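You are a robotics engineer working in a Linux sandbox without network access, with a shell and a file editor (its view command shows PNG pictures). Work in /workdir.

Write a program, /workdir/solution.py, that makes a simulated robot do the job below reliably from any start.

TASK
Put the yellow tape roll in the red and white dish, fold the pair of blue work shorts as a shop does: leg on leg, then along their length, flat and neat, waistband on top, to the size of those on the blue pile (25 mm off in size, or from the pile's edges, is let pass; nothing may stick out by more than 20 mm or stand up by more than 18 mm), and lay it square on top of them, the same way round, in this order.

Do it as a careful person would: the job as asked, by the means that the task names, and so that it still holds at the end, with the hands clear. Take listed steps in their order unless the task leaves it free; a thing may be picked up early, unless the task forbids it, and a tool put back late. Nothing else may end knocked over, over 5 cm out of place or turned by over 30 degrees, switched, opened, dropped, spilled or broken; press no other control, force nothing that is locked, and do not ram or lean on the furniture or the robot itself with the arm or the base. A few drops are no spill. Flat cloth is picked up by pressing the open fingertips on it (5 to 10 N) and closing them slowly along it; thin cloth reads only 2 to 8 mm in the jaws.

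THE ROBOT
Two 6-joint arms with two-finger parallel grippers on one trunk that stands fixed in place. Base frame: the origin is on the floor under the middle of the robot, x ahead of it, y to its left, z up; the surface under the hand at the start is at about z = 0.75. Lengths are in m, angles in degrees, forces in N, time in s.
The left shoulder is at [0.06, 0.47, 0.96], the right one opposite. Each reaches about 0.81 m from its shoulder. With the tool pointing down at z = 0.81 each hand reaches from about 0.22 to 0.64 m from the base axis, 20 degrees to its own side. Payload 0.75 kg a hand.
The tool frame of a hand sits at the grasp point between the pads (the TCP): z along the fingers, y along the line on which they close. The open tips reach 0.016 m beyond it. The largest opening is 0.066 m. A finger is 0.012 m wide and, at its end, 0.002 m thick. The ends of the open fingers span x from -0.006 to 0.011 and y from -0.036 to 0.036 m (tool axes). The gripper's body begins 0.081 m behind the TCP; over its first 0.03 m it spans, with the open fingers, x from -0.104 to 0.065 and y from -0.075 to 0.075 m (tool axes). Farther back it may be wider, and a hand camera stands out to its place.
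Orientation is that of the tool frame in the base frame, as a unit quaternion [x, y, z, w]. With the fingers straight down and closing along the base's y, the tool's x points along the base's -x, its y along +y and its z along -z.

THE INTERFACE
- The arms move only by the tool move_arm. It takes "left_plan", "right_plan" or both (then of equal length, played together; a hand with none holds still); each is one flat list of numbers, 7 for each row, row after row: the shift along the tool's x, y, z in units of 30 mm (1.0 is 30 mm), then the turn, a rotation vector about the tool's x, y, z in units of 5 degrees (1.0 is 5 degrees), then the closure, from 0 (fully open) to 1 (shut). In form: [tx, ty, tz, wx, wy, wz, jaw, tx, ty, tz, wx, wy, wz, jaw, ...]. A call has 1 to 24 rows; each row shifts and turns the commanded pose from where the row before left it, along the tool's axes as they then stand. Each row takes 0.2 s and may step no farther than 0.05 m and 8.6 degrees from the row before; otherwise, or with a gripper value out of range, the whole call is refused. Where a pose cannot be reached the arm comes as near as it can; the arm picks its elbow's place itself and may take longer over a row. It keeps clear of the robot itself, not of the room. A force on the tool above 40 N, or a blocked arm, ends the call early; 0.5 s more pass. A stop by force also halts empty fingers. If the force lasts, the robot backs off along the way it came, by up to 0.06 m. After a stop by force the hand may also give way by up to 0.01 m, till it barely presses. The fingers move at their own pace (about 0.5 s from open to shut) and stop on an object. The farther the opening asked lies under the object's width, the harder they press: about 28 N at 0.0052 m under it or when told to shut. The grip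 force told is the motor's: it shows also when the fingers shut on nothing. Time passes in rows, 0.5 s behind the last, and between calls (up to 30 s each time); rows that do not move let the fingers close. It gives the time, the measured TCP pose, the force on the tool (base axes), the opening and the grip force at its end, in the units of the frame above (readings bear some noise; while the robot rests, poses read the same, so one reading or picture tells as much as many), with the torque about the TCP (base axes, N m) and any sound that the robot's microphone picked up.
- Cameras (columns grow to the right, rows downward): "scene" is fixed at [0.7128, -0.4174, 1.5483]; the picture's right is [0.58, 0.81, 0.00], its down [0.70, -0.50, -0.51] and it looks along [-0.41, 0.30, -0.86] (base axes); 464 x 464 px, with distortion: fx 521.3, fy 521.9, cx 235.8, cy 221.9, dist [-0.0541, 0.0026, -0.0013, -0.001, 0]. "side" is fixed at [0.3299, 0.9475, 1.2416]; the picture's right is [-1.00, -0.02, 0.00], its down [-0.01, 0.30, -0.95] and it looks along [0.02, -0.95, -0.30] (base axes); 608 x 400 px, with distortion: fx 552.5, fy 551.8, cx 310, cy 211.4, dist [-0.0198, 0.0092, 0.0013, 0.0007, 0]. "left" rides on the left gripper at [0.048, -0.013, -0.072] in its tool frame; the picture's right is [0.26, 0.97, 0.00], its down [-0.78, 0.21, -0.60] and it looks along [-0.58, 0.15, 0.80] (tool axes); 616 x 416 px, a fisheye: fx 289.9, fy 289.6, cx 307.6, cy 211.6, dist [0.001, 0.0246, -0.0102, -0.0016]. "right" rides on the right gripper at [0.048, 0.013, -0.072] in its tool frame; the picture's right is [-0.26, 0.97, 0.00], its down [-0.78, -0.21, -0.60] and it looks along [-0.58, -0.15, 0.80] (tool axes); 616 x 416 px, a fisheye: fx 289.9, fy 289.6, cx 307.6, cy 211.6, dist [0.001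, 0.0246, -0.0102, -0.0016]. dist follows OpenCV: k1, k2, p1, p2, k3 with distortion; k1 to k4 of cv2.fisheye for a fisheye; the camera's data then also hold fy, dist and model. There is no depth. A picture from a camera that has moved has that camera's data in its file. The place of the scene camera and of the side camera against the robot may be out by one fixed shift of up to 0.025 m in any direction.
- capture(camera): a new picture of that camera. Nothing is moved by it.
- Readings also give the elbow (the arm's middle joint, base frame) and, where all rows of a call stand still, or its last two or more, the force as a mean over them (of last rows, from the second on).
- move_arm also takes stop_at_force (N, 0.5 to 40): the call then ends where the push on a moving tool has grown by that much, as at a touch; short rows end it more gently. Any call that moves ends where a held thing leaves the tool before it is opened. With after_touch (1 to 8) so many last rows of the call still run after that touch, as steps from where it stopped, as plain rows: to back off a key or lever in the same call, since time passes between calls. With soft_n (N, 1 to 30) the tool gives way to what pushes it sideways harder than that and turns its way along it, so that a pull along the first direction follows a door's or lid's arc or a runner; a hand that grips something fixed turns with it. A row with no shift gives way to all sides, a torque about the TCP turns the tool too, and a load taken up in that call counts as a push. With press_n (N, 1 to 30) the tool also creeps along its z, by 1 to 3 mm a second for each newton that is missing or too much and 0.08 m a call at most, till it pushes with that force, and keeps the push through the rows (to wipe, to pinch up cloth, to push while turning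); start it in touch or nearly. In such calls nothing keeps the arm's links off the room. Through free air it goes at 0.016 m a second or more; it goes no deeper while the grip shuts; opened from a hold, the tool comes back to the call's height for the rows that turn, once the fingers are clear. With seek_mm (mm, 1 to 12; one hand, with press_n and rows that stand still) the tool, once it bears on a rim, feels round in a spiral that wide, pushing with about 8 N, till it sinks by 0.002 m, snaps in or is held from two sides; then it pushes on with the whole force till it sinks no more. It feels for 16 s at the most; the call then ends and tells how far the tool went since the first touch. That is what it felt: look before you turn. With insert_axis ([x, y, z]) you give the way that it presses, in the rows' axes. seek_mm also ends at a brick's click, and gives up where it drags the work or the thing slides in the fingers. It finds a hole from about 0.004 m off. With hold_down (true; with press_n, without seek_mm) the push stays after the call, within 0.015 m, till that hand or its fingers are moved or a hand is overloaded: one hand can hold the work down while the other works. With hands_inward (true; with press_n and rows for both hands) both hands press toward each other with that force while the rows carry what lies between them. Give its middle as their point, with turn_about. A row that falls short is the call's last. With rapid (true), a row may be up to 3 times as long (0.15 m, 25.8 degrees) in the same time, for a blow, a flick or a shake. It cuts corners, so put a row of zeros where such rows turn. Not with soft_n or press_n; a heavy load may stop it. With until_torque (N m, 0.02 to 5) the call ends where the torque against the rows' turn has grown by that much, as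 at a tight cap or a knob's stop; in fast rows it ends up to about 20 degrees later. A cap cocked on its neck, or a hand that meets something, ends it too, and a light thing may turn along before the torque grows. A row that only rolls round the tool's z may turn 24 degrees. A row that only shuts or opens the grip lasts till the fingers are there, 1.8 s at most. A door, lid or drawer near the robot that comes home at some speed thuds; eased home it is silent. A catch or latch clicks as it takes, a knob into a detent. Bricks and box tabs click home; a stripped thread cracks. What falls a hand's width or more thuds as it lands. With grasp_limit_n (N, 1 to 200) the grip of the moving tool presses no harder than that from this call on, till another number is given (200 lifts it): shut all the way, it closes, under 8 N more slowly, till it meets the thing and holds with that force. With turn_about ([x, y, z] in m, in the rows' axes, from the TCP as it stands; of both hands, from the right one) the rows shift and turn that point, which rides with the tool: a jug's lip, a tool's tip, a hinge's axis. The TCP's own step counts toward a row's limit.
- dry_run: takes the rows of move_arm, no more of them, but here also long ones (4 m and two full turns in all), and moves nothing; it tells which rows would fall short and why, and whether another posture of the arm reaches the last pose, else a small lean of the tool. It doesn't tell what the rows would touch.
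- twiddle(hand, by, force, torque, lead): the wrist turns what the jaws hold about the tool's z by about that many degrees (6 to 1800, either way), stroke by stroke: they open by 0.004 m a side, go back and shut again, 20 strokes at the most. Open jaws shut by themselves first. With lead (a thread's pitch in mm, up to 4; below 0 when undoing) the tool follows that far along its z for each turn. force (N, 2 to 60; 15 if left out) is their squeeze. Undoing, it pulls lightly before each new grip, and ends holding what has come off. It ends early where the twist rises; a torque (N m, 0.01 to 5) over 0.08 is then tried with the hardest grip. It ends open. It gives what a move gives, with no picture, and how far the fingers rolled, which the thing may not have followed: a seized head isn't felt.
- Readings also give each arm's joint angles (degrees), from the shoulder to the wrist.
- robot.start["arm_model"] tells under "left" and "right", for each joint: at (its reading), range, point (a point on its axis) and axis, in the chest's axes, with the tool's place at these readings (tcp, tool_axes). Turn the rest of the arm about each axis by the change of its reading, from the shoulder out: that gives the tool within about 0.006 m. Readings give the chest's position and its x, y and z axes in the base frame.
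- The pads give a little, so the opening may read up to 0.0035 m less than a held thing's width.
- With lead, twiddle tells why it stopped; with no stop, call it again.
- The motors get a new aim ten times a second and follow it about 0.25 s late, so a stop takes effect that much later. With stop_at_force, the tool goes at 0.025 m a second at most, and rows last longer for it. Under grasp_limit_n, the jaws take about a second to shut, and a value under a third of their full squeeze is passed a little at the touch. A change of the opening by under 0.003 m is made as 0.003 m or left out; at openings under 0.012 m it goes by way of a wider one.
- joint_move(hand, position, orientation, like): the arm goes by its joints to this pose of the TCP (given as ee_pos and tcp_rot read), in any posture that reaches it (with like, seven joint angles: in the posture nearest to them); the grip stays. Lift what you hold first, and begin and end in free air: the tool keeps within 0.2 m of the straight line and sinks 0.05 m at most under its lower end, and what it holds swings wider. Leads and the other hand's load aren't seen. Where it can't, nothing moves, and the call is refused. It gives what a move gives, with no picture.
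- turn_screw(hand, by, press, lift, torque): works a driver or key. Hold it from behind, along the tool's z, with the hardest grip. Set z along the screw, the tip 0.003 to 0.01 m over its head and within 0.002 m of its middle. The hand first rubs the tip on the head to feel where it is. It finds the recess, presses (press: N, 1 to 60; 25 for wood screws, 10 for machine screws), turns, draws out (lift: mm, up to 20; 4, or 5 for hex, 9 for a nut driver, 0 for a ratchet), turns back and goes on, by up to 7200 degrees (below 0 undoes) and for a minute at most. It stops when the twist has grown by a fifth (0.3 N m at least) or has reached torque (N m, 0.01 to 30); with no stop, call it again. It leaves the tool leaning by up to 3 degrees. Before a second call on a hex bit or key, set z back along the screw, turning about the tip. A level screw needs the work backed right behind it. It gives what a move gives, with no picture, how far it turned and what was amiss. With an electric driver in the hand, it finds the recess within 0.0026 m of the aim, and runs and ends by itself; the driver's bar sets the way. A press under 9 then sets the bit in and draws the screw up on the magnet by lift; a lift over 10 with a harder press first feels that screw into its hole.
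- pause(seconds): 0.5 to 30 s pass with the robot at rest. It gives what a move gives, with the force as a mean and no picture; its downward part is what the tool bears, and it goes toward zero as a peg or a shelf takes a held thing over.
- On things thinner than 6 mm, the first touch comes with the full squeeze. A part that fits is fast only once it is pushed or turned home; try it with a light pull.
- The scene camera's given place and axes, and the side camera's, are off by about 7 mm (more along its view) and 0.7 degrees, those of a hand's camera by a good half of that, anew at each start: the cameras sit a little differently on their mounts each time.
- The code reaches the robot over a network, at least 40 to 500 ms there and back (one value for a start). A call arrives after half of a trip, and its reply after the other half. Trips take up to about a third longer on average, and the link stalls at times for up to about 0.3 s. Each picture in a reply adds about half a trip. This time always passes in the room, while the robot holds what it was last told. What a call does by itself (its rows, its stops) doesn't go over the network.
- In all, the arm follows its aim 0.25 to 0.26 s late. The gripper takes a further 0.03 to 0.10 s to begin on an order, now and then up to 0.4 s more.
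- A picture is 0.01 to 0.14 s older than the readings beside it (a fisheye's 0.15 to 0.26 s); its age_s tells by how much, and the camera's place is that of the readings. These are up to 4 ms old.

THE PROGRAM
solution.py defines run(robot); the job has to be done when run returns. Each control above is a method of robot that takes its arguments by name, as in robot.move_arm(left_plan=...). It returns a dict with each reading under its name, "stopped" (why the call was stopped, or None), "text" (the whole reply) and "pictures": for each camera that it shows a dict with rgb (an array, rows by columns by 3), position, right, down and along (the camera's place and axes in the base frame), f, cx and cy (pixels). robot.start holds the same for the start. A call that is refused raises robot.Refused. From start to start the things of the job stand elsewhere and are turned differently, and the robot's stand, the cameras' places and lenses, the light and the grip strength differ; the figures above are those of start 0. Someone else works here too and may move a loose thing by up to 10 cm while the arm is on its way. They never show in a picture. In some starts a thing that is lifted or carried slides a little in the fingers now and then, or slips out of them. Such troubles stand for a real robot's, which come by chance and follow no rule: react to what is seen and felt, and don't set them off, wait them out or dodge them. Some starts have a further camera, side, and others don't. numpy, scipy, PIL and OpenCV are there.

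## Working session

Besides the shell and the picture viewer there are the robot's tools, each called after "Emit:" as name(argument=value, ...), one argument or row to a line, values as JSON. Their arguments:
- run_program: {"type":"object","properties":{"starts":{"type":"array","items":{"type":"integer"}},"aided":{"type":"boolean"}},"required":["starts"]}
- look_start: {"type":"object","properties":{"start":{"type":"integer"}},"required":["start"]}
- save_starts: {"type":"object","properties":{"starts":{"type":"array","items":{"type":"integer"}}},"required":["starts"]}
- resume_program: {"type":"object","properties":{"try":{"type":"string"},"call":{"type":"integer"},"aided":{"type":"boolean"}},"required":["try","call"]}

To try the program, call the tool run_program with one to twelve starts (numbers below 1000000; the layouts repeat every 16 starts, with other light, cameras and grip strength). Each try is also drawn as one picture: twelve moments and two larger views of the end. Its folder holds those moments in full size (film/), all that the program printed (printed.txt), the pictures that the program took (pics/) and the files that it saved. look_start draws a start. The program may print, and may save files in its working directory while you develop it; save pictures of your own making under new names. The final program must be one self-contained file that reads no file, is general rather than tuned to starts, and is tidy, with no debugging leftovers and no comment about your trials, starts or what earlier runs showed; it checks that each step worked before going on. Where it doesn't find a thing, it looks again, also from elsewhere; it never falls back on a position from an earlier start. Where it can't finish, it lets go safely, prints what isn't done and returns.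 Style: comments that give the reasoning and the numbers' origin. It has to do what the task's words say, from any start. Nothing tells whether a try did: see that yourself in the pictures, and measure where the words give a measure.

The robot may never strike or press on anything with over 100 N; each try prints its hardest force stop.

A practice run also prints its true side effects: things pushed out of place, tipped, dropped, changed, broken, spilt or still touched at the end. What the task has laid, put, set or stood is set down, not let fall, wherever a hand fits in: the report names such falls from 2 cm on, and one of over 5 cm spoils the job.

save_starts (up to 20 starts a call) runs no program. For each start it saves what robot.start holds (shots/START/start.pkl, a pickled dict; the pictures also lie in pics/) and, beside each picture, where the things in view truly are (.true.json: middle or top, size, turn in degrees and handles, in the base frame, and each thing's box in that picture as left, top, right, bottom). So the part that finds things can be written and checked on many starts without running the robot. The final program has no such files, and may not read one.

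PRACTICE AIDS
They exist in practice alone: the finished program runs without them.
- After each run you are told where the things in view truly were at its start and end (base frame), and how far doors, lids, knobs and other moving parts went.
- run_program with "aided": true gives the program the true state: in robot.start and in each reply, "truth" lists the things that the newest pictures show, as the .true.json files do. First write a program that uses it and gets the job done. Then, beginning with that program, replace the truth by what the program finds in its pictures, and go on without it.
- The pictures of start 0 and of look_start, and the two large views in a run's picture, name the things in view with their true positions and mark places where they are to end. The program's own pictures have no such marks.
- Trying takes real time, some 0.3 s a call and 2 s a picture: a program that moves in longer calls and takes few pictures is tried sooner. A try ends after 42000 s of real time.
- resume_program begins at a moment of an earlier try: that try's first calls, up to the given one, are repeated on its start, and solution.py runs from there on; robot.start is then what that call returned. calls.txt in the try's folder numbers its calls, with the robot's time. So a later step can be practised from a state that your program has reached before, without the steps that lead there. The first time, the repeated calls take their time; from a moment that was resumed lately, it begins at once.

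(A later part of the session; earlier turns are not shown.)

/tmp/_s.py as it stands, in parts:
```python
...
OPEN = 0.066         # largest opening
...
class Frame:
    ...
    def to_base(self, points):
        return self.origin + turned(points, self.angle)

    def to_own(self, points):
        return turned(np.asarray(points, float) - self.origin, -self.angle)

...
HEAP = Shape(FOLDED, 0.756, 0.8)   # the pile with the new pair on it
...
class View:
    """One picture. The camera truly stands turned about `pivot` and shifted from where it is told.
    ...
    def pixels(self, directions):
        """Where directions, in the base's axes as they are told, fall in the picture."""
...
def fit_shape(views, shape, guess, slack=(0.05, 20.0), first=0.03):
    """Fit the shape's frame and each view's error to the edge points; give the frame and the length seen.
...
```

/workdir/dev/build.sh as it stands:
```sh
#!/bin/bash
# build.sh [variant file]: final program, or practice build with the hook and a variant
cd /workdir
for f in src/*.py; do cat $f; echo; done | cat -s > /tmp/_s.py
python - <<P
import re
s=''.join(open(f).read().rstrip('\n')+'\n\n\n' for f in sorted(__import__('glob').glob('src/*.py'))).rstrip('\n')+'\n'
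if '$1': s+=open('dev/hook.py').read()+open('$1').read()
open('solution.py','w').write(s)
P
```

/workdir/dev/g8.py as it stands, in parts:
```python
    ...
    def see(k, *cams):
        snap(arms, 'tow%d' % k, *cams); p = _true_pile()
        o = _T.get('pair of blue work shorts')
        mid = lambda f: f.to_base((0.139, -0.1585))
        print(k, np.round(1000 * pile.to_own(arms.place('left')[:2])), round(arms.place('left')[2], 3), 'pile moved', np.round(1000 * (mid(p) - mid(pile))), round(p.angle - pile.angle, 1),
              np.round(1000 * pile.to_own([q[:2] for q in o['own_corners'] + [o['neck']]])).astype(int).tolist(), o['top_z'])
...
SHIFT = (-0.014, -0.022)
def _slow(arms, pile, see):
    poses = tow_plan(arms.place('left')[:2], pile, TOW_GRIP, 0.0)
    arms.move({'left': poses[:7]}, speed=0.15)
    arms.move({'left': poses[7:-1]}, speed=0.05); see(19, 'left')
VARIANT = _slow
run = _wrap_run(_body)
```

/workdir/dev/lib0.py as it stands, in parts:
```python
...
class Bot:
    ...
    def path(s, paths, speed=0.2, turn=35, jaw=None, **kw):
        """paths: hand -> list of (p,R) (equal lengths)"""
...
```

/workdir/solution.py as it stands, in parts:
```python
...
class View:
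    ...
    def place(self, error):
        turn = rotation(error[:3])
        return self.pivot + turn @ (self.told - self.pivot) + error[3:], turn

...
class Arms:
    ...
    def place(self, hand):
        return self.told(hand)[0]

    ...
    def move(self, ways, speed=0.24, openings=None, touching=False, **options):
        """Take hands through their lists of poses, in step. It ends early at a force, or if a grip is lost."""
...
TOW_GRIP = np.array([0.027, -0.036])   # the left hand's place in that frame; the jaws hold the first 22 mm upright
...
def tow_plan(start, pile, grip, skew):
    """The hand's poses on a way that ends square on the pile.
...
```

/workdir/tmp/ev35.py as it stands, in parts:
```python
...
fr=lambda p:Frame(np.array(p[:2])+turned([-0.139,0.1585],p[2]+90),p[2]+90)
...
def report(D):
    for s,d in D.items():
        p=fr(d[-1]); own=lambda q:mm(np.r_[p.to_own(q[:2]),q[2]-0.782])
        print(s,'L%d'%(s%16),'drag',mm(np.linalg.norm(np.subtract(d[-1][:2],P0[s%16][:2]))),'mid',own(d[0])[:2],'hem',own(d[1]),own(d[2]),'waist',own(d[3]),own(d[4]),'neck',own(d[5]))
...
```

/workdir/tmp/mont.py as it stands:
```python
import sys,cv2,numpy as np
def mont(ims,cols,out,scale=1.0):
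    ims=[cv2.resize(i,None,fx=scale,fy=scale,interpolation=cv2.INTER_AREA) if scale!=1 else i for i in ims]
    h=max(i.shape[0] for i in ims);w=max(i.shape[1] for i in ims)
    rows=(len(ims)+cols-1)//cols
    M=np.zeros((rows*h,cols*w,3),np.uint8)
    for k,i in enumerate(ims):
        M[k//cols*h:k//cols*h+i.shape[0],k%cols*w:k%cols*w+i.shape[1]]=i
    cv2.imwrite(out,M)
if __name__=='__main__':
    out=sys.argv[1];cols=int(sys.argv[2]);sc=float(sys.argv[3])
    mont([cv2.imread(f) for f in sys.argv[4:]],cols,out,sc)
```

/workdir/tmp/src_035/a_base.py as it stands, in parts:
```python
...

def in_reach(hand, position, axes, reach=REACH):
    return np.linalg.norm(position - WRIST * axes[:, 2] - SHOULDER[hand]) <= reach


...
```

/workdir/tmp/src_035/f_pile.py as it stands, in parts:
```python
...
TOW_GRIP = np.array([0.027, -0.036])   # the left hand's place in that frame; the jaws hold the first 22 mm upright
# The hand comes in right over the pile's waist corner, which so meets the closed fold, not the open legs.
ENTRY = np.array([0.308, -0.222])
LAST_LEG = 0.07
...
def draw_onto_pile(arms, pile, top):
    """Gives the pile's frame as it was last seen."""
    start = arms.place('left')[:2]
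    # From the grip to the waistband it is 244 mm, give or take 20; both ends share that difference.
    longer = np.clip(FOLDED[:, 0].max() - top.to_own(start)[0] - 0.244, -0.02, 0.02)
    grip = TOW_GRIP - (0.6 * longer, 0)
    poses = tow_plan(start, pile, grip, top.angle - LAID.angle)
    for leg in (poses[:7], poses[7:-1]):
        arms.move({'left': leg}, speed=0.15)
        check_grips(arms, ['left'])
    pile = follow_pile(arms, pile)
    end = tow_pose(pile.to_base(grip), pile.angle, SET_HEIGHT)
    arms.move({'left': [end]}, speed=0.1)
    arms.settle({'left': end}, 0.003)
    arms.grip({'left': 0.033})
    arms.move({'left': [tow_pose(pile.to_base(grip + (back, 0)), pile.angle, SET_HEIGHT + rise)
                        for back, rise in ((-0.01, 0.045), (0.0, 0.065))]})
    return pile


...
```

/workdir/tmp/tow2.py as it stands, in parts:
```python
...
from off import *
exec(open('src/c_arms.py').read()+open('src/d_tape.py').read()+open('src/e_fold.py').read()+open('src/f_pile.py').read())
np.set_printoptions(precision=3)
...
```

Emit:
resume_program(
  try="035_start118",
  call=101,
  aided=true,
)

```text
start 118: the program ran to its end; ended at 152 s after 6 calls; force stops 0; side effects: work shorts is still touched; picture: runs/040_start118/film.png
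truly, at the start (base frame, m): yellow tape roll middle [0.515, -0.305, 0.759], turned -96.0 degrees; pocket dish top [0.28, -0.403, 0.758], turned -98.0 degrees; pair of blue work shorts middle [0.461, 0.02, 0.753], its own corners (two of the hem, then the upper outer ends) [[0.223, 0.337, 0.756], [0.223, -0.297, 0.756], [0.703, -0.178, 0.757], [0.702, 0.215, 0.761]], the middle of its top edge [0.703, 0.02, 0.752], 100% lying open; red and white dish middle [0.28, -0.403, 0.767], turned -98.0 degrees
truly, at the end (base frame, m): yellow tape roll middle [0.273, -0.41, 0.767], turned -99.0 degrees; pocket dish top [0.28, -0.403, 0.758], turned -98.0 degrees; pair of blue work shorts middle [0.368, 0.543, 0.793], its own corners (two of the hem, then the upper outer ends) [[0.414, 0.363, 0.77], [0.455, 0.389, 0.771], [0.52, 0.486, 0.784], [0.504, 0.466, 0.799]], the middle of its top edge [0.519, 0.657, 0.809], 30% lying open; folded pair of blue work shorts middle [0.373, 0.54, 0.774], turned -89.0 degrees; folded pair of blue work shorts middle [0.367, 0.533, 0.758], turned -92.0 degrees; red and white dish middle [0.28, -0.403, 0.767], turned -98.0 degrees
twist [-3.344 -1.572  0.545] pile [0.231 0.696] 1.0
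13 [ 165. -141.] 0.906 pile moved [0. 0.] 0.0 [[186, -413], [254, -403], [339, -313], [323, -336], [373, -151]] 0.915
19 [ 48. -56.] 0.832 pile moved [0. 0.] 0.0 [[177, -336], [218, -311], [285, -215], [269, -235], [287, -44]] 0.841
```

Emit:
resume_program(
  try="035_start125",
  call=99,
  aided=true,
)

```text
start 125: the program ran to its end; ended at 160 s after 6 calls; force stops 0; side effects: work shorts is still touched; picture: runs/041_start125/film.png
truly, at the start (base frame, m): yellow tape roll middle [0.482, -0.406, 0.759], turned -99.0 degrees; pocket dish top [0.315, -0.411, 0.758], turned -88.0 degrees; pair of blue work shorts middle [0.461, 0.02, 0.753], its own corners (two of the hem, then the upper outer ends) [[0.223, 0.337, 0.756], [0.223, -0.297, 0.756], [0.703, -0.178, 0.757], [0.702, 0.215, 0.761]], the middle of its top edge [0.703, 0.02, 0.752], 100% lying open; red and white dish middle [0.315, -0.411, 0.767], turned -88.0 degrees
truly, at the end (base frame, m): yellow tape roll middle [0.312, -0.411, 0.767], turned -88.0 degrees; pocket dish top [0.315, -0.411, 0.758], turned -88.0 degrees; pair of blue work shorts middle [0.385, 0.531, 0.792], its own corners (two of the hem, then the upper outer ends) [[0.438, 0.353, 0.779], [0.462, 0.371, 0.769], [0.535, 0.471, 0.784], [0.531, 0.466, 0.798]], the middle of its top edge [0.54, 0.657, 0.798], 30% lying open; folded pair of blue work shorts middle [0.385, 0.527, 0.774], turned -88.0 degrees; folded pair of blue work shorts middle [0.38, 0.521, 0.758], turned -91.0 degrees; red and white dish middle [0.315, -0.411, 0.767], turned -88.0 degrees
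twist [-0.715 -1.333 -0.554] pile [0.241 0.681] 2.0
13 [ 169. -143.] 0.906 pile moved [0. 0.] 0.0 [[191, -415], [238, -415], [336, -327], [333, -334], [381, -147]] 0.915
19 [ 50. -53.] 0.832 pile moved [0. 0.] 0.0 [[186, -334], [211, -317], [287, -220], [283, -225], [298, -34]] 0.841
```

```bash
cd /workdir; python3 - <<'E'
s=open('dev/g8.py').read()
s=s.replace("VARIANT = _shifted\n","""def _slow(arms, pile, see):
    poses = tow_plan(arms.place('left')[:2], pile, TOW_GRIP, 0.0)
    arms.move({'left': poses[:7]}, speed=0.15)
    arms.move({'left': poses[7:-1]}, speed=0.05); see(19, 'left')
VARIANT = _slow
""")
open('dev/g8.py','w').write(s)
E
dev/build.sh dev/g8.py; python3 -c "import ast;ast.parse(open('solution.py').read())"; cat tmp/ev35.py | cut -c1-220
```

```text
import sys; sys.path.insert(0,'dev'); sys.path.insert(0,'tmp')
from off import *
mm=lambda a:np.round(np.array(a)*1000).astype(int).tolist()
P0=[(0.358,0.531,-88),(0.389,0.516,-90),(0.372,0.513,-86),(0.395,0.512,-87),(0.386,0.521,-89),(0.364,0.53,-84),(0.373,0.54,-89),(0.353,0.547,-89),(0.421,0.521,-91),(0.362,0.539,-89),(0.463,0.52,-90),(0.454,0.536,-94),(0.
fr=lambda p:Frame(np.array(p[:2])+turned([-0.139,0.1585],p[2]+90),p[2]+90)
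# start: middle, hemL, hemR, waistR, waistL, neck, top pair
D={104:[(0.384,0.565,0.79),(0.433,0.383,0.784),(0.463,0.402,0.787),(0.545,0.503,0.786),(0.529,0.503,0.797),(0.54,0.697,0.791),(0.403,0.534,-88)],
105:[(0.344,0.566,0.79),(0.402,0.392,0.783),(0.418,0.39,0.787),(0.501,0.509,0.787),(0.487,0.51,0.797),(0.497,0.702,0.787),(0.362,0.539,-89)],
106:[(0.453,0.538,0.791),(0.511,0.362,0.783),(0.541,0.366,0.78),(0.599,0.467,0.787),(0.575,0.468,0.8),(0.604,0.659,0.798),(0.463,0.52,-90)],
107:[(0.437,0.555,0.79),(0.481,0.369,0.788),(0.509,0.381,0.786),(0.595,0.497,0.785),(0.576,0.49,0.793),(0.594,0.68,0.794),(0.454,0.536,-94)],
114:[(0.35,0.537,0.79),(0.408,0.376,0.784),(0.442,0.372,0.787),(0.522,0.483,0.787),(0.497,0.492,0.803),(0.499,0.678,0.787),(0.372,0.513,-86)],
118:[(0.32,0.589,0.79),(0.381,0.41,0.796),(0.424,0.441,0.788),(0.476,0.545,0.785),(0.461,0.522,0.794),(0.462,0.716,0.798),(0.342,0.557,-84)],
125:[(0.335,0.572,0.79),(0.406,0.397,0.788),(0.435,0.417,0.786),(0.49,0.526,0.786),(0.485,0.519,0.796),(0.478,0.713,0.798),(0.356,0.545,-83)],
129:[(0.379,0.539,0.79),(0.446,0.362,0.781),(0.474,0.39,0.782),(0.535,0.488,0.784),(0.524,0.474,0.791),(0.528,0.667,0.793),(0.389,0.516,-90)],
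140:[(0.362,0.539,0.79),(0.421,0.354,0.782),(0.459,0.387,0.787),(0.51,0.483,0.784),(0.511,0.471,0.795),(0.513,0.665,0.793),(0.376,0.515,-90)],
144:[(0.339,0.556,0.79),(0.387,0.371,0.776),(0.411,0.382,0.793),(0.498,0.506,0.785),(0.486,0.504,0.797),(0.483,0.699,0.791),(0.358,0.531,-88)],
151:[(0.331,0.567,0.79),(0.368,0.382,0.78),(0.409,0.399,0.791),(0.49,0.517,0.785),(0.482,0.507,0.794),(0.485,0.701,0.801),(0.351,0.548,-89)],
190:[(0.47,0.567,0.79),(0.53,0.369,0.788),(0.564,0.399,0.788),(0.622,0.537,0.785),(0.615,0.512,0.79),(0.607,0.706,0.799),(0.489,0.53,-84)]}
def report(D):
    for s,d in D.items():
        p=fr(d[-1]); own=lambda q:mm(np.r_[p.to_own(q[:2]),q[2]-0.782])
        print(s,'L%d'%(s%16),'drag',mm(np.linalg.norm(np.subtract(d[-1][:2],P0[s%16][:2]))),'mid',own(d[0])[:2],'hem',own(d[1]),own(d[2]),'waist',own(d[3]),own(d[4]),'neck',own(d[5]))
if __name__=='__main__': report(D)
```

Emit:
resume_program(
  try="035_start118",
  call=101,
  aided=true,
)

```text
start 118: the program ran to its end; ended at 157 s after 5 calls; force stops 0; side effects: work shorts is still touched; picture: runs/042_start118/film.png
truly, at the start (base frame, m): yellow tape roll middle [0.515, -0.305, 0.759], turned -96.0 degrees; pocket dish top [0.28, -0.403, 0.758], turned -98.0 degrees; pair of blue work shorts middle [0.461, 0.02, 0.753], its own corners (two of the hem, then the upper outer ends) [[0.223, 0.337, 0.756], [0.223, -0.297, 0.756], [0.703, -0.178, 0.757], [0.702, 0.215, 0.761]], the middle of its top edge [0.703, 0.02, 0.752], 100% lying open; red and white dish middle [0.28, -0.403, 0.767], turned -98.0 degrees
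truly, at the end (base frame, m): yellow tape roll middle [0.273, -0.41, 0.767], turned -99.0 degrees; pocket dish top [0.28, -0.403, 0.758], turned -98.0 degrees; pair of blue work shorts middle [0.371, 0.543, 0.793], its own corners (two of the hem, then the upper outer ends) [[0.418, 0.363, 0.77], [0.457, 0.391, 0.767], [0.521, 0.486, 0.781], [0.506, 0.465, 0.797]], the middle of its top edge [0.521, 0.656, 0.809], 30% lying open; folded pair of blue work shorts middle [0.371, 0.541, 0.774], turned -89.0 degrees; folded pair of blue work shorts middle [0.367, 0.533, 0.758], turned -92.0 degrees; red and white dish middle [0.28, -0.403, 0.767], turned -98.0 degrees
twist [-3.344 -1.572  0.545] pile [0.231 0.696] 1.0
19 [ 50. -57.] 0.837 pile moved [-2.  1.] 0.0 [[181, -336], [220, -309], [286, -215], [271, -236], [289, -45]] 0.846
```

Emit:
resume_program(
  try="035_start125",
  call=99,
  aided=true,
)

```text
start 125: the program ran to its end; ended at 165 s after 5 calls; force stops 0; side effects: work shorts is still touched; picture: runs/043_start125/film.png
truly, at the start (base frame, m): yellow tape roll middle [0.482, -0.406, 0.759], turned -99.0 degrees; pocket dish top [0.315, -0.411, 0.758], turned -88.0 degrees; pair of blue work shorts middle [0.461, 0.02, 0.753], its own corners (two of the hem, then the upper outer ends) [[0.223, 0.337, 0.756], [0.223, -0.297, 0.756], [0.703, -0.178, 0.757], [0.702, 0.215, 0.761]], the middle of its top edge [0.703, 0.02, 0.752], 100% lying open; red and white dish middle [0.315, -0.411, 0.767], turned -88.0 degrees
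truly, at the end (base frame, m): yellow tape roll middle [0.312, -0.411, 0.767], turned -88.0 degrees; pocket dish top [0.315, -0.411, 0.758], turned -88.0 degrees; pair of blue work shorts middle [0.388, 0.529, 0.793], its own corners (two of the hem, then the upper outer ends) [[0.44, 0.352, 0.776], [0.464, 0.37, 0.767], [0.537, 0.468, 0.782], [0.533, 0.464, 0.796]], the middle of its top edge [0.543, 0.655, 0.797], 30% lying open; folded pair of blue work shorts middle [0.385, 0.527, 0.774], turned -88.0 degrees; folded pair of blue work shorts middle [0.38, 0.521, 0.758], turned -91.0 degrees; red and white dish middle [0.315, -0.411, 0.767], turned -88.0 degrees
twist [-0.715 -1.333 -0.554] pile [0.241 0.681] 2.0
19 [ 53. -56.] 0.838 pile moved [0. 0.] 0.0 [[188, -335], [212, -318], [289, -223], [285, -228], [301, -37]] 0.847
```

```bash
cd /workdir; cp tmp/solution_035.py solution.py
```

```text
(no output)
```

```bash
cd /workdir; python3 - <<'E'
import sys,glob; sys.path.insert(0,'tmp')
from mont import *
f=lambda p:cv2.rotate(cv2.imread(p),cv2.ROTATE_180)
last=lambda d:sorted(glob.glob('runs/%s/pics/*left.png'%d))[-1]
mont([f('runs/035_start118/pics/124_left.png'),f(last('038_start118')),f('runs/035_start125/pics/122_left.png'),f(last('039_start125'))],2,'tmp/m.png',1.0)
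E
ls runs/035_start118/film
```

```text
00_0s.png
01_16s.png
02_27s.png
03_46s.png
04_70s.png
05_82s.png
06_95s.png
07_110s.png
08_133s.png
09_151s.png
10_171s.png
11_200s.png
```

View /workdir/tmp/m.png

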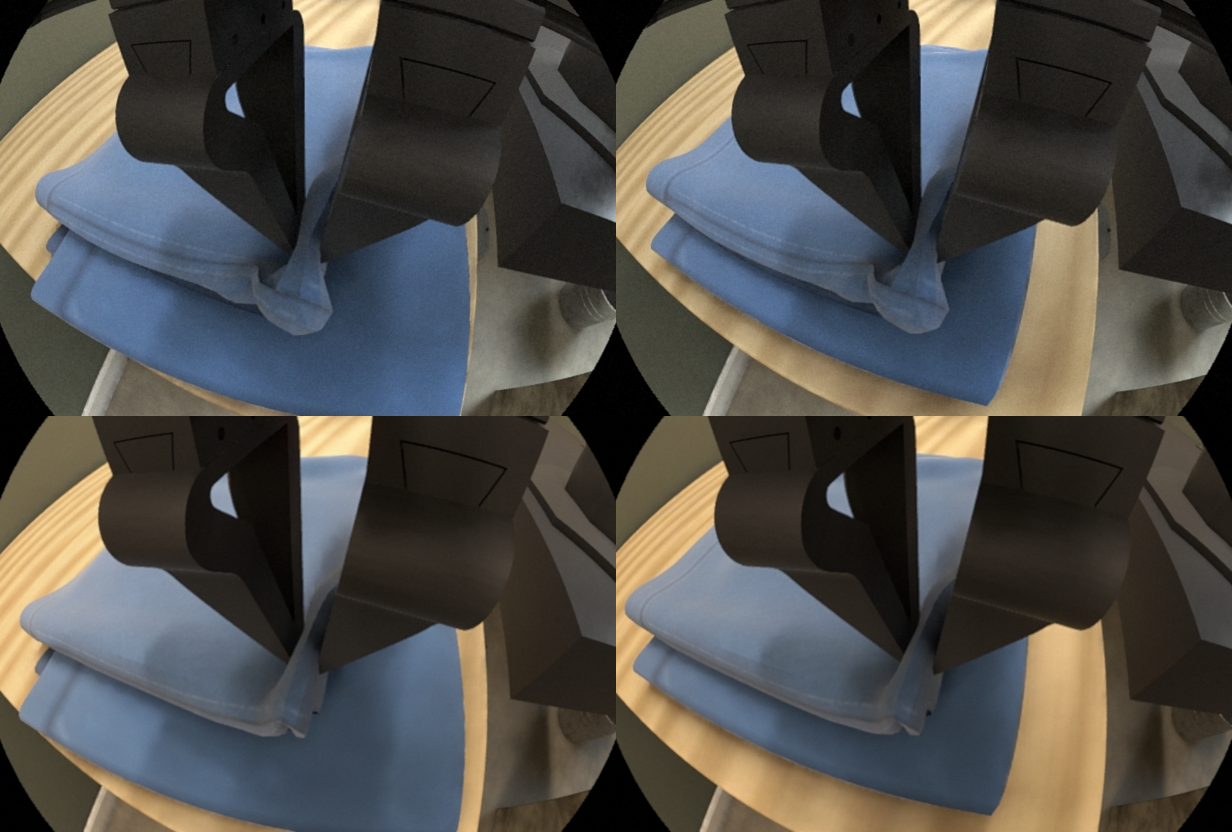

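View /workdir/runs/035_start118/film.png

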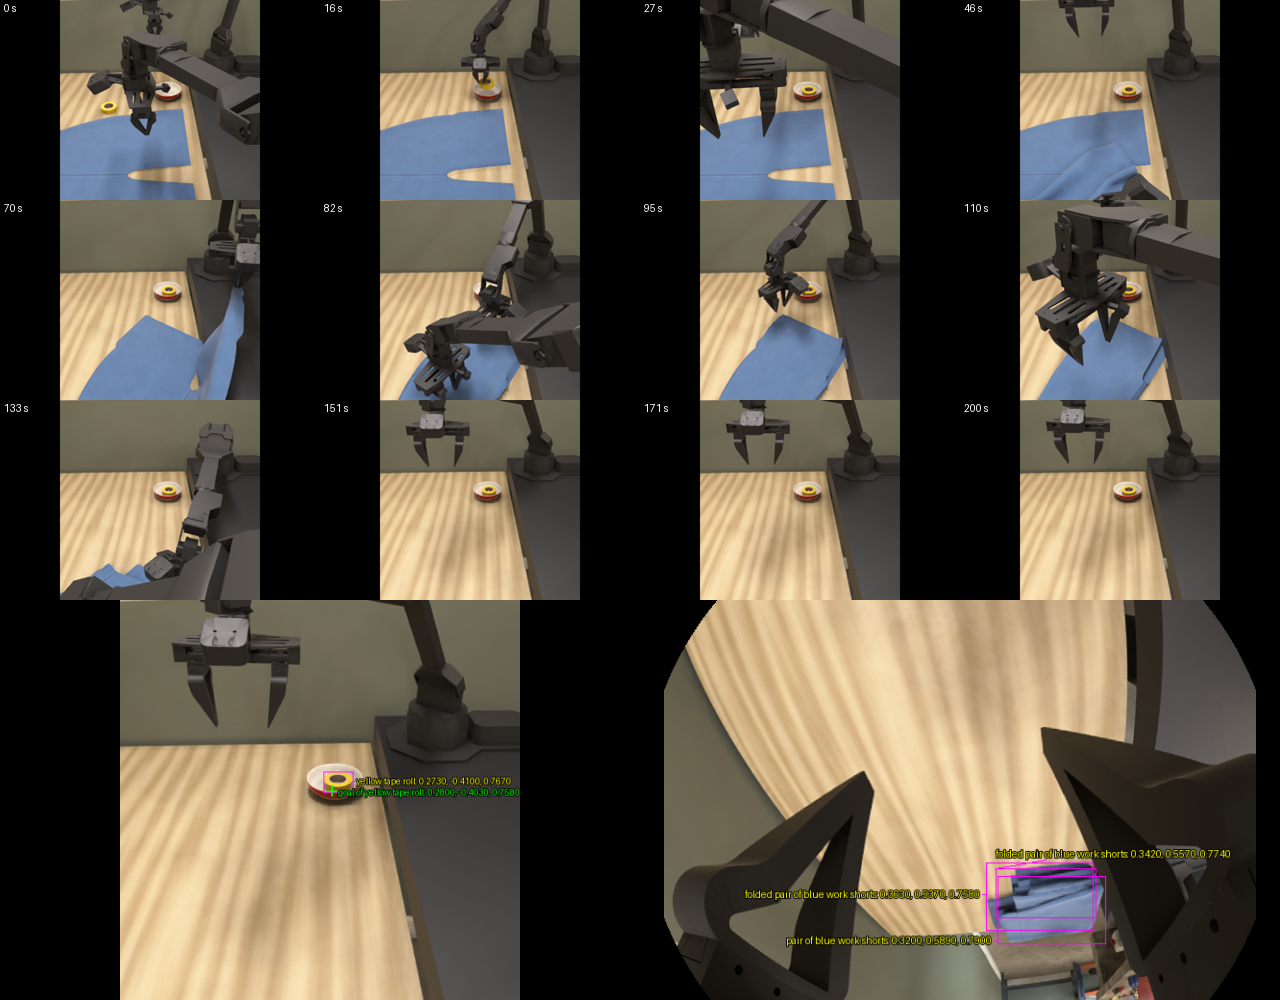

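```bash
cd /workdir; python3 - <<'E'
s=open('src/f_pile.py').read()
old="""    for leg in (poses[:7], poses[7:-1]):
        arms.move({'left': leg}, speed=0.15)
"""
new="""    # Over the pile it goes at a third of the speed, so that cloth which snags has time to slip off.
    for leg, speed in ((poses[:7], 0.15), (poses[7:-1], 0.05)):
        arms.move({'left': leg}, speed=speed)
"""
assert old in s; s=s.replace(old,new)
old="# The hand comes in right over the pile's waist corner, which so meets the closed fold, not the open legs.\n"
new="# The hand comes in right over the pile's waist corner, so that this meets the cloth where it is lifted.\n"
assert old in s; s=s.replace(old,new)
open('src/f_pile.py','w').write(s)
E
dev/build.sh; diff solution.py tmp/solution_035.py; python3 dev/mock.py 0 7 2>&1 | cut -c1-160; cp solution.py tmp/solution_044.py; rm -rf tmp/src_044; cp -r src tmp/src_044
```

```text
1109c1109
< # The hand comes in right over the pile's waist corner, so that this meets the cloth where it is lifted.
---
> # The hand comes in right over the pile's waist corner, which so meets the closed fold, not the open legs.
1173,1175c1173,1174
<     # Over the pile it goes at a third of the speed, so that cloth which snags has time to slip off.
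<     for leg, speed in ((poses[:7], 0.15), (poses[7:-1], 0.05)):
<         arms.move({'left': leg}, speed=speed)
---
>     for leg in (poses[:7], poses[7:-1]):
>         arms.move({'left': leg}, speed=0.15)
Not done: laying them square on the pile. Reason: cloth shows beyond the edges of the pile.
0 185s; Not done: laying them square on the pile. Reason: cloth shows beyond the edges of the pile.
7 185s; 
approach:677 hands starts [0, 7] e.g. 0.05
touch:667 hands starts [0, 7] e.g. 0.045
touch:668 hands starts [0, 7] e.g. 0.049
touch:668 left platform starts [0, 7] e.g. [0.271 0.072 0.77 ]
touch:671 left platform starts [0, 7] e.g. [0.271 0.072 0.77 ]
touch:671 hands starts [0, 7] e.g. 0.049
pinch_fold:1064 left platform starts [0, 7] e.g. [0.271 0.072 0.77 ]
pinch_fold:1064 hands starts [0, 7] e.g. 0.049
clamp:663 left platform starts [0, 7] e.g. [0.271 0.072 0.77 ]
clamp:663 hands starts [0, 7] e.g. 0.049
lift:686 hands starts [0, 7] e.g. 0.039
fold_along_length:1091 hands starts [0, 7] e.g. 0.041
fold_along_length:1094 hands starts [0, 7] e.g. 0.049
fold_along_length:1096 hands starts [0, 7] e.g. 0.047
```

Emit:
run_program(
  starts=[175,176,177,178,179,180,181,182,183,184,185,186],
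  aided=false,
)

```text
start 175: the program ran to its end; ended at 273 s after 159 calls; force stops 0; side effects: none; picture: runs/044_start175/film.png
truly, at the start (base frame, m): yellow tape roll middle [0.499, -0.348, 0.759], turned -62.0 degrees; pocket dish top [0.313, -0.381, 0.758], turned -99.0 degrees; pair of blue work shorts middle [0.461, 0.02, 0.753], its own corners (two of the hem, then the upper outer ends) [[0.223, 0.337, 0.756], [0.223, -0.297, 0.756], [0.703, -0.178, 0.757], [0.702, 0.214, 0.761]], the middle of its top edge [0.703, 0.02, 0.752], 100% lying open; red and white dish middle [0.313, -0.381, 0.767], turned -99.0 degrees
truly, at the end (base frame, m): yellow tape roll middle [0.309, -0.378, 0.767], turned -59.0 degrees; pocket dish top [0.313, -0.381, 0.758], turned -99.0 degrees; pair of blue work shorts middle [0.423, 0.535, 0.79], its own corners (two of the hem, then the upper outer ends) [[0.482, 0.356, 0.781], [0.537, 0.398, 0.787], [0.576, 0.488, 0.785], [0.573, 0.48, 0.794]], the middle of its top edge [0.566, 0.672, 0.797], 32% lying open; folded pair of blue work shorts middle [0.442, 0.519, 0.774], turned -85.0 degrees; folded pair of blue work shorts middle [0.437, 0.513, 0.758], turned -88.0 degrees; red and white dish middle [0.313, -0.381, 0.767], turned -99.0 degrees
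The tape roll is in the dish and the shorts lie folded on the pile.

start 176: the program ran to its end; ended at 185 s after 139 calls; force stops 0; side effects: none; picture: runs/044_start176/film.png
truly, at the start (base frame, m): yellow tape roll middle [0.468, -0.373, 0.759], turned -129.0 degrees; pocket dish top [0.302, -0.403, 0.758], turned -93.0 degrees; pair of blue work shorts middle [0.461, 0.02, 0.753], its own corners (two of the hem, then the upper outer ends) [[0.223, 0.337, 0.756], [0.223, -0.297, 0.756], [0.703, -0.178, 0.757], [0.702, 0.215, 0.761]], the middle of its top edge [0.703, 0.02, 0.752], 100% lying open; red and white dish middle [0.302, -0.403, 0.767], turned -93.0 degrees
truly, at the end (base frame, m): yellow tape roll middle [0.292, -0.404, 0.767], turned -126.0 degrees; pair of blue work shorts middle [0.336, 0.563, 0.79], its own corners (two of the hem, then the upper outer ends) [[0.382, 0.385, 0.784], [0.415, 0.389, 0.788], [0.495, 0.505, 0.787], [0.483, 0.508, 0.798]], the middle of its top edge [0.485, 0.701, 0.788], 32% lying open; folded pair of blue work shorts middle [0.357, 0.531, 0.774], turned -88.0 degrees; folded pair of blue work shorts middle [0.352, 0.525, 0.758], turned -91.0 degrees; red and white dish middle [0.302, -0.403, 0.767], turned -93.0 degrees
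The tape roll is in the dish and the shorts lie folded on the pile.

start 177: the program ran to its end; ended at 212 s after 140 calls; force stops 0; side effects: none; picture: runs/044_start177/film.png
truly, at the start (base frame, m): yellow tape roll middle [0.492, -0.317, 0.759], turned -62.0 degrees; pocket dish top [0.304, -0.387, 0.758], turned -103.0 degrees; pair of blue work shorts middle [0.461, 0.02, 0.753], its own corners (two of the hem, then the upper outer ends) [[0.223, 0.337, 0.756], [0.223, -0.297, 0.756], [0.703, -0.178, 0.757], [0.702, 0.215, 0.761]], the middle of its top edge [0.703, 0.02, 0.752], 100% lying open; red and white dish middle [0.304, -0.387, 0.767], turned -103.0 degrees
truly, at the end (base frame, m): yellow tape roll middle [0.297, -0.389, 0.767], turned -58.0 degrees; pocket dish top [0.304, -0.387, 0.758], turned -103.0 degrees; pair of blue work shorts middle [0.378, 0.542, 0.79], its own corners (two of the hem, then the upper outer ends) [[0.445, 0.37, 0.791], [0.477, 0.391, 0.783], [0.533, 0.493, 0.783], [0.521, 0.475, 0.79]], the middle of its top edge [0.524, 0.67, 0.794], 32% lying open; folded pair of blue work shorts middle [0.389, 0.516, 0.774], turned -90.0 degrees; folded pair of blue work shorts middle [0.383, 0.51, 0.758], turned -93.0 degrees; red and white dish middle [0.304, -0.387, 0.767], turned -103.0 degrees
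The tape roll is in the dish and the shorts lie folded on the pile.

start 178: the program ran to its end; ended at 231 s after 139 calls; force stops 0; side effects: none; picture: runs/044_start178/film.png
truly, at the start (base frame, m): yellow tape roll middle [0.426, -0.334, 0.759], turned -81.0 degrees; pocket dish top [0.293, -0.393, 0.758], turned -81.0 degrees; pair of blue work shorts middle [0.461, 0.02, 0.753], its own corners (two of the hem, then the upper outer ends) [[0.223, 0.337, 0.756], [0.223, -0.297, 0.756], [0.703, -0.178, 0.757], [0.702, 0.215, 0.761]], the middle of its top edge [0.703, 0.02, 0.752], 100% lying open; red and white dish middle [0.293, -0.393, 0.767], turned -81.0 degrees
truly, at the end (base frame, m): yellow tape roll middle [0.286, -0.397, 0.767], turned -74.0 degrees; pocket dish top [0.293, -0.393, 0.758], turned -81.0 degrees; pair of blue work shorts middle [0.363, 0.543, 0.791], its own corners (two of the hem, then the upper outer ends) [[0.419, 0.376, 0.784], [0.476, 0.391, 0.781], [0.523, 0.493, 0.783], [0.509, 0.505, 0.798]], the middle of its top edge [0.498, 0.689, 0.792], 32% lying open; folded pair of blue work shorts middle [0.372, 0.513, 0.774], turned -86.0 degrees; folded pair of blue work shorts middle [0.367, 0.506, 0.758], turned -88.0 degrees; red and white dish middle [0.293, -0.393, 0.767], turned -81.0 degrees
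Not done: laying them square on the pile. Reason: cloth shows beyond the edges of the pile.

start 179: the program ran to its end; ended at 219 s after 145 calls; force stops 0; side effects: none; picture: runs/044_start179/film.png
truly, at the start (base frame, m): yellow tape roll middle [0.534, -0.314, 0.759], turned -88.0 degrees; pocket dish top [0.308, -0.374, 0.758], turned -96.0 degrees; pair of blue work shorts middle [0.461, 0.02, 0.753], its own corners (two of the hem, then the upper outer ends) [[0.223, 0.337, 0.756], [0.223, -0.297, 0.756], [0.703, -0.178, 0.757], [0.702, 0.215, 0.761]], the middle of its top edge [0.703, 0.02, 0.752], 100% lying open; red and white dish middle [0.308, -0.374, 0.767], turned -96.0 degrees
truly, at the end (base frame, m): yellow tape roll middle [0.299, -0.375, 0.767], turned -90.0 degrees; pocket dish top [0.308, -0.374, 0.758], turned -96.0 degrees; pair of blue work shorts middle [0.381, 0.533, 0.791], its own corners (two of the hem, then the upper outer ends) [[0.437, 0.362, 0.786], [0.453, 0.353, 0.787], [0.551, 0.49, 0.784], [0.535, 0.487, 0.797]], the middle of its top edge [0.529, 0.681, 0.796], 33% lying open; folded pair of blue work shorts middle [0.395, 0.512, 0.774], turned -87.0 degrees; folded pair of blue work shorts middle [0.39, 0.506, 0.758], turned -90.0 degrees; red and white dish middle [0.308, -0.374, 0.767], turned -96.0 degrees
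The tape roll is in the dish and the shorts lie folded on the pile.

start 180: the program ran to its end; ended at 233 s after 141 calls; force stops 0; side effects: none; picture: runs/044_start180/film.png
truly, at the start (base frame, m): yellow tape roll middle [0.529, -0.353, 0.759], turned -111.0 degrees; pocket dish top [0.298, -0.395, 0.758], turned -80.0 degrees; pair of blue work shorts middle [0.461, 0.02, 0.753], its own corners (two of the hem, then the upper outer ends) [[0.223, 0.337, 0.756], [0.223, -0.297, 0.756], [0.703, -0.178, 0.757], [0.702, 0.214, 0.761]], the middle of its top edge [0.703, 0.02, 0.752], 100% lying open; red and white dish middle [0.298, -0.395, 0.767], turned -80.0 degrees
truly, at the end (base frame, m): yellow tape roll middle [0.292, -0.394, 0.767], turned -105.0 degrees; pocket dish top [0.298, -0.395, 0.758], turned -80.0 degrees; pair of blue work shorts middle [0.374, 0.535, 0.791], its own corners (two of the hem, then the upper outer ends) [[0.351, 0.344, 0.751], [0.517, 0.438, 0.752], [0.562, 0.552, 0.773], [0.452, 0.4, 0.793]], the middle of its top edge [0.519, 0.582, 0.793], 33% lying open; folded pair of blue work shorts middle [0.385, 0.522, 0.774], turned -89.0 degrees; folded pair of blue work shorts middle [0.381, 0.515, 0.758], turned -91.0 degrees; red and white dish middle [0.298, -0.395, 0.767], turned -80.0 degrees
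The tape roll is in the dish and the shorts lie folded on the pile.

start 181: the program ran to its end; ended at 228 s after 142 calls; force stops 0; side effects: none; picture: runs/044_start181/film.png
truly, at the start (base frame, m): yellow tape roll middle [0.545, -0.309, 0.759], turned -59.0 degrees; pocket dish top [0.271, -0.401, 0.758], turned -105.0 degrees; pair of blue work shorts middle [0.461, 0.02, 0.753], its own corners (two of the hem, then the upper outer ends) [[0.223, 0.337, 0.756], [0.223, -0.297, 0.756], [0.703, -0.178, 0.757], [0.702, 0.215, 0.761]], the middle of its top edge [0.703, 0.02, 0.752], 100% lying open; red and white dish middle [0.271, -0.401, 0.767], turned -105.0 degrees
truly, at the end (base frame, m): yellow tape roll middle [0.265, -0.401, 0.767], turned -54.0 degrees; pocket dish top [0.271, -0.401, 0.758], turned -105.0 degrees; pair of blue work shorts middle [0.35, 0.555, 0.79], its own corners (two of the hem, then the upper outer ends) [[0.422, 0.372, 0.772], [0.451, 0.393, 0.786], [0.509, 0.538, 0.785], [0.499, 0.506, 0.79]], the middle of its top edge [0.478, 0.701, 0.797], 33% lying open; folded pair of blue work shorts middle [0.364, 0.53, 0.774], turned -84.0 degrees; folded pair of blue work shorts middle [0.359, 0.524, 0.758], turned -86.0 degrees
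The tape roll is in the dish and the shorts lie folded on the pile.

start 182: the program ran to its end; ended at 261 s after 171 calls; force stops 0; side effects: none; picture: runs/044_start182/film.png
truly, at the start (base frame, m): yellow tape roll middle [0.515, -0.305, 0.759], turned -96.0 degrees; pocket dish top [0.28, -0.403, 0.758], turned -98.0 degrees; pair of blue work shorts middle [0.461, 0.02, 0.753], its own corners (two of the hem, then the upper outer ends) [[0.223, 0.337, 0.756], [0.223, -0.297, 0.756], [0.703, -0.178, 0.757], [0.702, 0.215, 0.761]], the middle of its top edge [0.703, 0.02, 0.752], 100% lying open; red and white dish middle [0.28, -0.403, 0.767], turned -98.0 degrees
truly, at the end (base frame, m): yellow tape roll middle [0.272, -0.405, 0.767], turned -93.0 degrees; pocket dish top [0.28, -0.403, 0.758], turned -98.0 degrees; pair of blue work shorts middle [0.362, 0.573, 0.791], its own corners (two of the hem, then the upper outer ends) [[0.44, 0.391, 0.789], [0.471, 0.432, 0.788], [0.513, 0.545, 0.786], [0.5, 0.506, 0.791]], the middle of its top edge [0.499, 0.693, 0.801], 33% lying open; folded pair of blue work shorts middle [0.373, 0.54, 0.774], turned -89.0 degrees; folded pair of blue work shorts middle [0.367, 0.534, 0.758], turned -92.0 degrees
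The tape roll is in the dish and the shorts lie folded on the pile.

start 183: the program ran to its end; ended at 212 s after 145 calls; force stops 0; side effects: none; picture: runs/044_start183/film.png
truly, at the start (base frame, m): yellow tape roll middle [0.46, -0.39, 0.759], turned -86.0 degrees; pocket dish top [0.28, -0.411, 0.758], turned -102.0 degrees; pair of blue work shorts middle [0.461, 0.02, 0.753], its own corners (two of the hem, then the upper outer ends) [[0.223, 0.337, 0.756], [0.223, -0.297, 0.756], [0.703, -0.178, 0.757], [0.702, 0.215, 0.761]], the middle of its top edge [0.703, 0.02, 0.752], 100% lying open; red and white dish middle [0.28, -0.411, 0.767], turned -102.0 degrees
truly, at the end (base frame, m): yellow tape roll middle [0.273, -0.415, 0.767], turned -78.0 degrees; pocket dish top [0.28, -0.411, 0.758], turned -102.0 degrees; pair of blue work shorts middle [0.322, 0.569, 0.79], its own corners (two of the hem, then the upper outer ends) [[0.361, 0.391, 0.781], [0.394, 0.395, 0.788], [0.465, 0.484, 0.787], [0.459, 0.496, 0.801]], the middle of its top edge [0.488, 0.68, 0.79], 31% lying open; folded pair of blue work shorts middle [0.353, 0.547, 0.774], turned -89.0 degrees; folded pair of blue work shorts middle [0.347, 0.541, 0.758], turned -92.0 degrees
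The tape roll is in the dish and the shorts lie folded on the pile.

start 184: the program ran to its end; ended at 231 s after 154 calls; force stops 0; side effects: none; picture: runs/044_start184/film.png
truly, at the start (base frame, m): yellow tape roll middle [0.447, -0.381, 0.759], turned -121.0 degrees; pocket dish top [0.267, -0.413, 0.758], turned -102.0 degrees; pair of blue work shorts middle [0.461, 0.02, 0.753], its own corners (two of the hem, then the upper outer ends) [[0.223, 0.337, 0.756], [0.223, -0.297, 0.756], [0.703, -0.178, 0.757], [0.702, 0.214, 0.761]], the middle of its top edge [0.703, 0.02, 0.752], 100% lying open; red and white dish middle [0.267, -0.413, 0.767], turned -102.0 degrees
truly, at the end (base frame, m): yellow tape roll middle [0.262, -0.417, 0.767], turned -118.0 degrees; pocket dish top [0.267, -0.413, 0.758], turned -102.0 degrees; pair of blue work shorts middle [0.401, 0.551, 0.79], its own corners (two of the hem, then the upper outer ends) [[0.45, 0.37, 0.783], [0.476, 0.374, 0.789], [0.56, 0.491, 0.786], [0.544, 0.497, 0.799]], the middle of its top edge [0.557, 0.685, 0.796], 32% lying open; folded pair of blue work shorts middle [0.419, 0.523, 0.774], turned -91.0 degrees; folded pair of blue work shorts middle [0.416, 0.515, 0.758], turned -94.0 degrees
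The tape roll is in the dish and the shorts lie folded on the pile.

start 185: the program ran to its end; ended at 200 s after 138 calls; force stops 0; side effects: none; picture: runs/044_start185/film.png
truly, at the start (base frame, m): yellow tape roll middle [0.459, -0.309, 0.759], turned -74.0 degrees; pocket dish top [0.3, -0.409, 0.758], turned -96.0 degrees; pair of blue work shorts middle [0.461, 0.02, 0.753], its own corners (two of the hem, then the upper outer ends) [[0.223, 0.337, 0.756], [0.223, -0.297, 0.756], [0.703, -0.178, 0.757], [0.702, 0.214, 0.761]], the middle of its top edge [0.703, 0.02, 0.752], 100% lying open; red and white dish middle [0.3, -0.409, 0.767], turned -96.0 degrees
truly, at the end (base frame, m): yellow tape roll middle [0.293, -0.414, 0.767], turned -73.0 degrees; pocket dish top [0.3, -0.409, 0.758], turned -96.0 degrees; pair of blue work shorts middle [0.34, 0.559, 0.79], its own corners (two of the hem, then the upper outer ends) [[0.387, 0.377, 0.774], [0.418, 0.388, 0.789], [0.501, 0.513, 0.788], [0.486, 0.494, 0.797]], the middle of its top edge [0.493, 0.69, 0.794], 33% lying open; folded pair of blue work shorts middle [0.362, 0.539, 0.774], turned -89.0 degrees; folded pair of blue work shorts middle [0.356, 0.532, 0.758], turned -92.0 degrees
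The tape roll is in the dish and the shorts lie folded on the pile.

start 186: the program ran to its end; ended at 190 s after 141 calls; force stops 0; side effects: none; picture: runs/044_start186/film.png
truly, at the start (base frame, m): yellow tape roll middle [0.472, -0.366, 0.759], turned -118.0 degrees; pocket dish top [0.277, -0.418, 0.758], turned -84.0 degrees; pair of blue work shorts middle [0.461, 0.02, 0.753], its own corners (two of the hem, then the upper outer ends) [[0.223, 0.337, 0.756], [0.223, -0.297, 0.756], [0.703, -0.178, 0.757], [0.702, 0.214, 0.761]], the middle of its top edge [0.703, 0.02, 0.752], 100% lying open; red and white dish middle [0.277, -0.418, 0.767], turned -84.0 degrees
truly, at the end (base frame, m): yellow tape roll middle [0.269, -0.422, 0.767], turned -116.0 degrees; pocket dish top [0.277, -0.418, 0.758], turned -84.0 degrees; pair of blue work shorts middle [0.446, 0.553, 0.79], its own corners (two of the hem, then the upper outer ends) [[0.512, 0.389, 0.783], [0.539, 0.394, 0.787], [0.601, 0.48, 0.788], [0.58, 0.491, 0.798]], the middle of its top edge [0.6, 0.678, 0.786], 31% lying open; folded pair of blue work shorts middle [0.463, 0.52, 0.774], turned -90.0 degrees; folded pair of blue work shorts middle [0.457, 0.513, 0.758], turned -92.0 degrees
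The tape roll is in the dish and the shorts lie folded on the pile.
```

```bash
cd /workdir; cat > tmp/ev44.py <<'E'
import sys; sys.path.insert(0,'tmp')
from ev35 import *
D44={175:[(0.423,0.535,0.79),(0.482,0.356,0.781),(0.537,0.398,0.787),(0.576,0.488,0.785),(0.573,0.48,0.794),(0.566,0.672,0.797),(0.442,0.519,-85)],
176:[(0.336,0.563,0.79),(0.382,0.385,0.784),(0.415,0.389,0.788),(0.495,0.505,0.787),(0.483,0.508,0.798),(0.485,0.701,0.788),(0.357,0.531,-88)],
177:[(0.378,0.542,0.79),(0.445,0.37,0.791),(0.477,0.391,0.783),(0.533,0.493,0.783),(0.521,0.475,0.79),(0.524,0.67,0.794),(0.389,0.516,-90)],
178:[(0.363,0.543,0.791),(0.419,0.376,0.784),(0.476,0.391,0.781),(0.523,0.493,0.783),(0.509,0.505,0.798),(0.498,0.689,0.792),(0.372,0.513,-86)],
179:[(0.381,0.533,0.791),(0.437,0.362,0.786),(0.453,0.353,0.787),(0.551,0.49,0.784),(0.535,0.487,0.797),(0.529,0.681,0.796),(0.395,0.512,-87)],
180:[(0.374,0.535,0.791),(0.351,0.344,0.751),(0.517,0.438,0.752),(0.562,0.552,0.773),(0.452,0.4,0.793),(0.519,0.582,0.793),(0.385,0.522,-89)],
181:[(0.35,0.555,0.79),(0.422,0.372,0.772),(0.451,0.393,0.786),(0.509,0.538,0.785),(0.499,0.506,0.79),(0.478,0.701,0.797),(0.364,0.53,-84)],
182:[(0.362,0.573,0.791),(0.44,0.391,0.789),(0.471,0.432,0.788),(0.513,0.545,0.786),(0.5,0.506,0.791),(0.499,0.693,0.801),(0.373,0.54,-89)],
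183:[(0.322,0.569,0.79),(0.361,0.391,0.781),(0.394,0.395,0.788),(0.465,0.484,0.787),(0.459,0.496,0.801),(0.488,0.68,0.79),(0.353,0.547,-89)],
184:[(0.401,0.551,0.79),(0.45,0.37,0.783),(0.476,0.374,0.789),(0.56,0.491,0.786),(0.544,0.497,0.799),(0.557,0.685,0.796),(0.419,0.523,-91)],
185:[(0.34,0.559,0.79),(0.387,0.377,0.774),(0.418,0.388,0.789),(0.501,0.513,0.788),(0.486,0.494,0.797),(0.493,0.69,0.794),(0.362,0.539,-89)],
186:[(0.446,0.553,0.79),(0.512,0.389,0.783),(0.539,0.394,0.787),(0.601,0.48,0.788),(0.58,0.491,0.798),(0.6,0.678,0.786),(0.463,0.52,-90)]}
if __name__=='__main__': report(D44)
E
python3 tmp/ev44.py
cat > tmp/top44.py <<'E'
# top-down views of the last left picture, fitted to the heap, with true marks
import sys,glob,json; sys.path.insert(0,'dev'); sys.path.insert(0,'tmp')
from off import *
from mont import mont
from ev35 import fr,D
from ev44 import D44
def load(path):
    p=json.load(open(path[:-4]+'.json')); p['rgb']=cv2.imread(path)[...,::-1].copy(); return p
def hand_view(path,cam='left',opening=OPEN):
    p=load(path); s=1 if cam=='left' else -1
    C=np.array([[0.26*s,0.97,0],[-0.78,0.21*s,-0.6],[-0.58,0.15*s,0.8]]); U,_,Vt=np.linalg.svd(np.array([p['right'],p['down'],p['along']]).T@C); A=U@Vt
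    return View(cam,p,np.zeros(6),[np.radians(4)]*3+[0.004]*3,(np.array(p['position'])-A@[0.048,-0.013*s,-0.072],A),opening),p
def top(run,s,d,z=0.79):
    p=fr(d[-1]); v,pic=hand_view(sorted(glob.glob('runs/%03d_start%d/pics/*left.png'%(run,s)))[-1])
    fit_shape([v],HEAP,p,slack=(0.001,0.1))
    us=np.arange(0.34,-0.06,-0.001); vs=np.arange(0.05,-0.37,-0.001)
    U,V=np.meshgrid(us,vs,indexing='ij'); xy=p.to_base(np.stack([U,V],-1).reshape(-1,2)).reshape(*U.shape,2)
    c,t=v.place(v.error); px=v.pixels((np.dstack([xy,np.full(U.shape,z)])-c)@t).astype(np.float32)
    im=cv2.remap(pic['rgb'][...,::-1].copy(),px[...,0],px[...,1],cv2.INTER_CUBIC)
    im=np.clip(255*(im/255.)**0.7*1.15,0,255).astype(np.uint8)
    to=lambda q:(int((0.05-q[1])*1000),int((0.34-q[0])*1000))
    cv2.rectangle(im,to((0,0)),to((0.278,-0.317)),(0,255,255),1)
    for q in d[1:6]: cv2.circle(im,to(p.to_own(q[:2])),2,(0,0,255),-1)
    cv2.putText(im,'%d'%s,(3,14),0,0.5,(255,255,255),1)
    return im
if __name__=='__main__': mont([top(44,s,d) for s,d in D44.items()],4,'tmp/m.png')
E
python3 tmp/top44.py
```

```text
175 L15 drag 0 mid [121, -141] hem [165, -324, -1] [223, -287, 5] waist [270, -201, 3] [266, -209, 12] neck [276, -17, 15]
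176 L0 drag 1 mid [119, -126] hem [159, -305, 2] [192, -302, 6] waist [276, -189, 5] [264, -186, 16] neck [273, 7, 6]
177 L1 drag 0 mid [128, -132] hem [195, -304, 9] [227, -284, 1] waist [283, -182, 1] [271, -200, 8] neck [274, -4, 12]
178 L2 drag 0 mid [132, -128] hem [176, -298, 2] [234, -287, -1] waist [288, -189, 1] [275, -176, 16] neck [277, 8, 10]
179 L3 drag 0 mid [126, -137] hem [173, -310, 4] [189, -320, 5] waist [294, -189, 2] [277, -191, 15] neck [282, 3, 14]
180 L4 drag 1 mid [128, -145] hem [102, -336, -31] [270, -245, -30] waist [316, -132, -9] [204, -282, 11] neck [274, -101, 11]
181 L5 drag 0 mid [128, -132] hem [180, -322, -10] [211, -304, 4] waist [284, -166, 3] [271, -196, 8] neck [270, 0, 15]
182 L6 drag 0 mid [129, -125] hem [203, -309, 7] [235, -268, 6] waist [279, -156, 4] [265, -195, 9] neck [268, -8, 19]
183 L7 drag 0 mid [108, -136] hem [144, -315, -1] [177, -311, 6] waist [250, -223, 5] [244, -211, 19] neck [276, -28, 8]
184 L8 drag 3 mid [121, -131] hem [173, -311, 1] [199, -306, 7] waist [281, -188, 4] [264, -182, 17] neck [274, 6, 14]
185 L9 drag 0 mid [117, -138] hem [161, -321, -8] [192, -310, 7] waist [278, -187, 6] [262, -206, 15] neck [273, -10, 12]
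186 L10 drag 0 mid [122, -125] hem [188, -290, 1] [215, -284, 5] waist [277, -198, 6] [256, -188, 16] neck [276, 0, 4]
```

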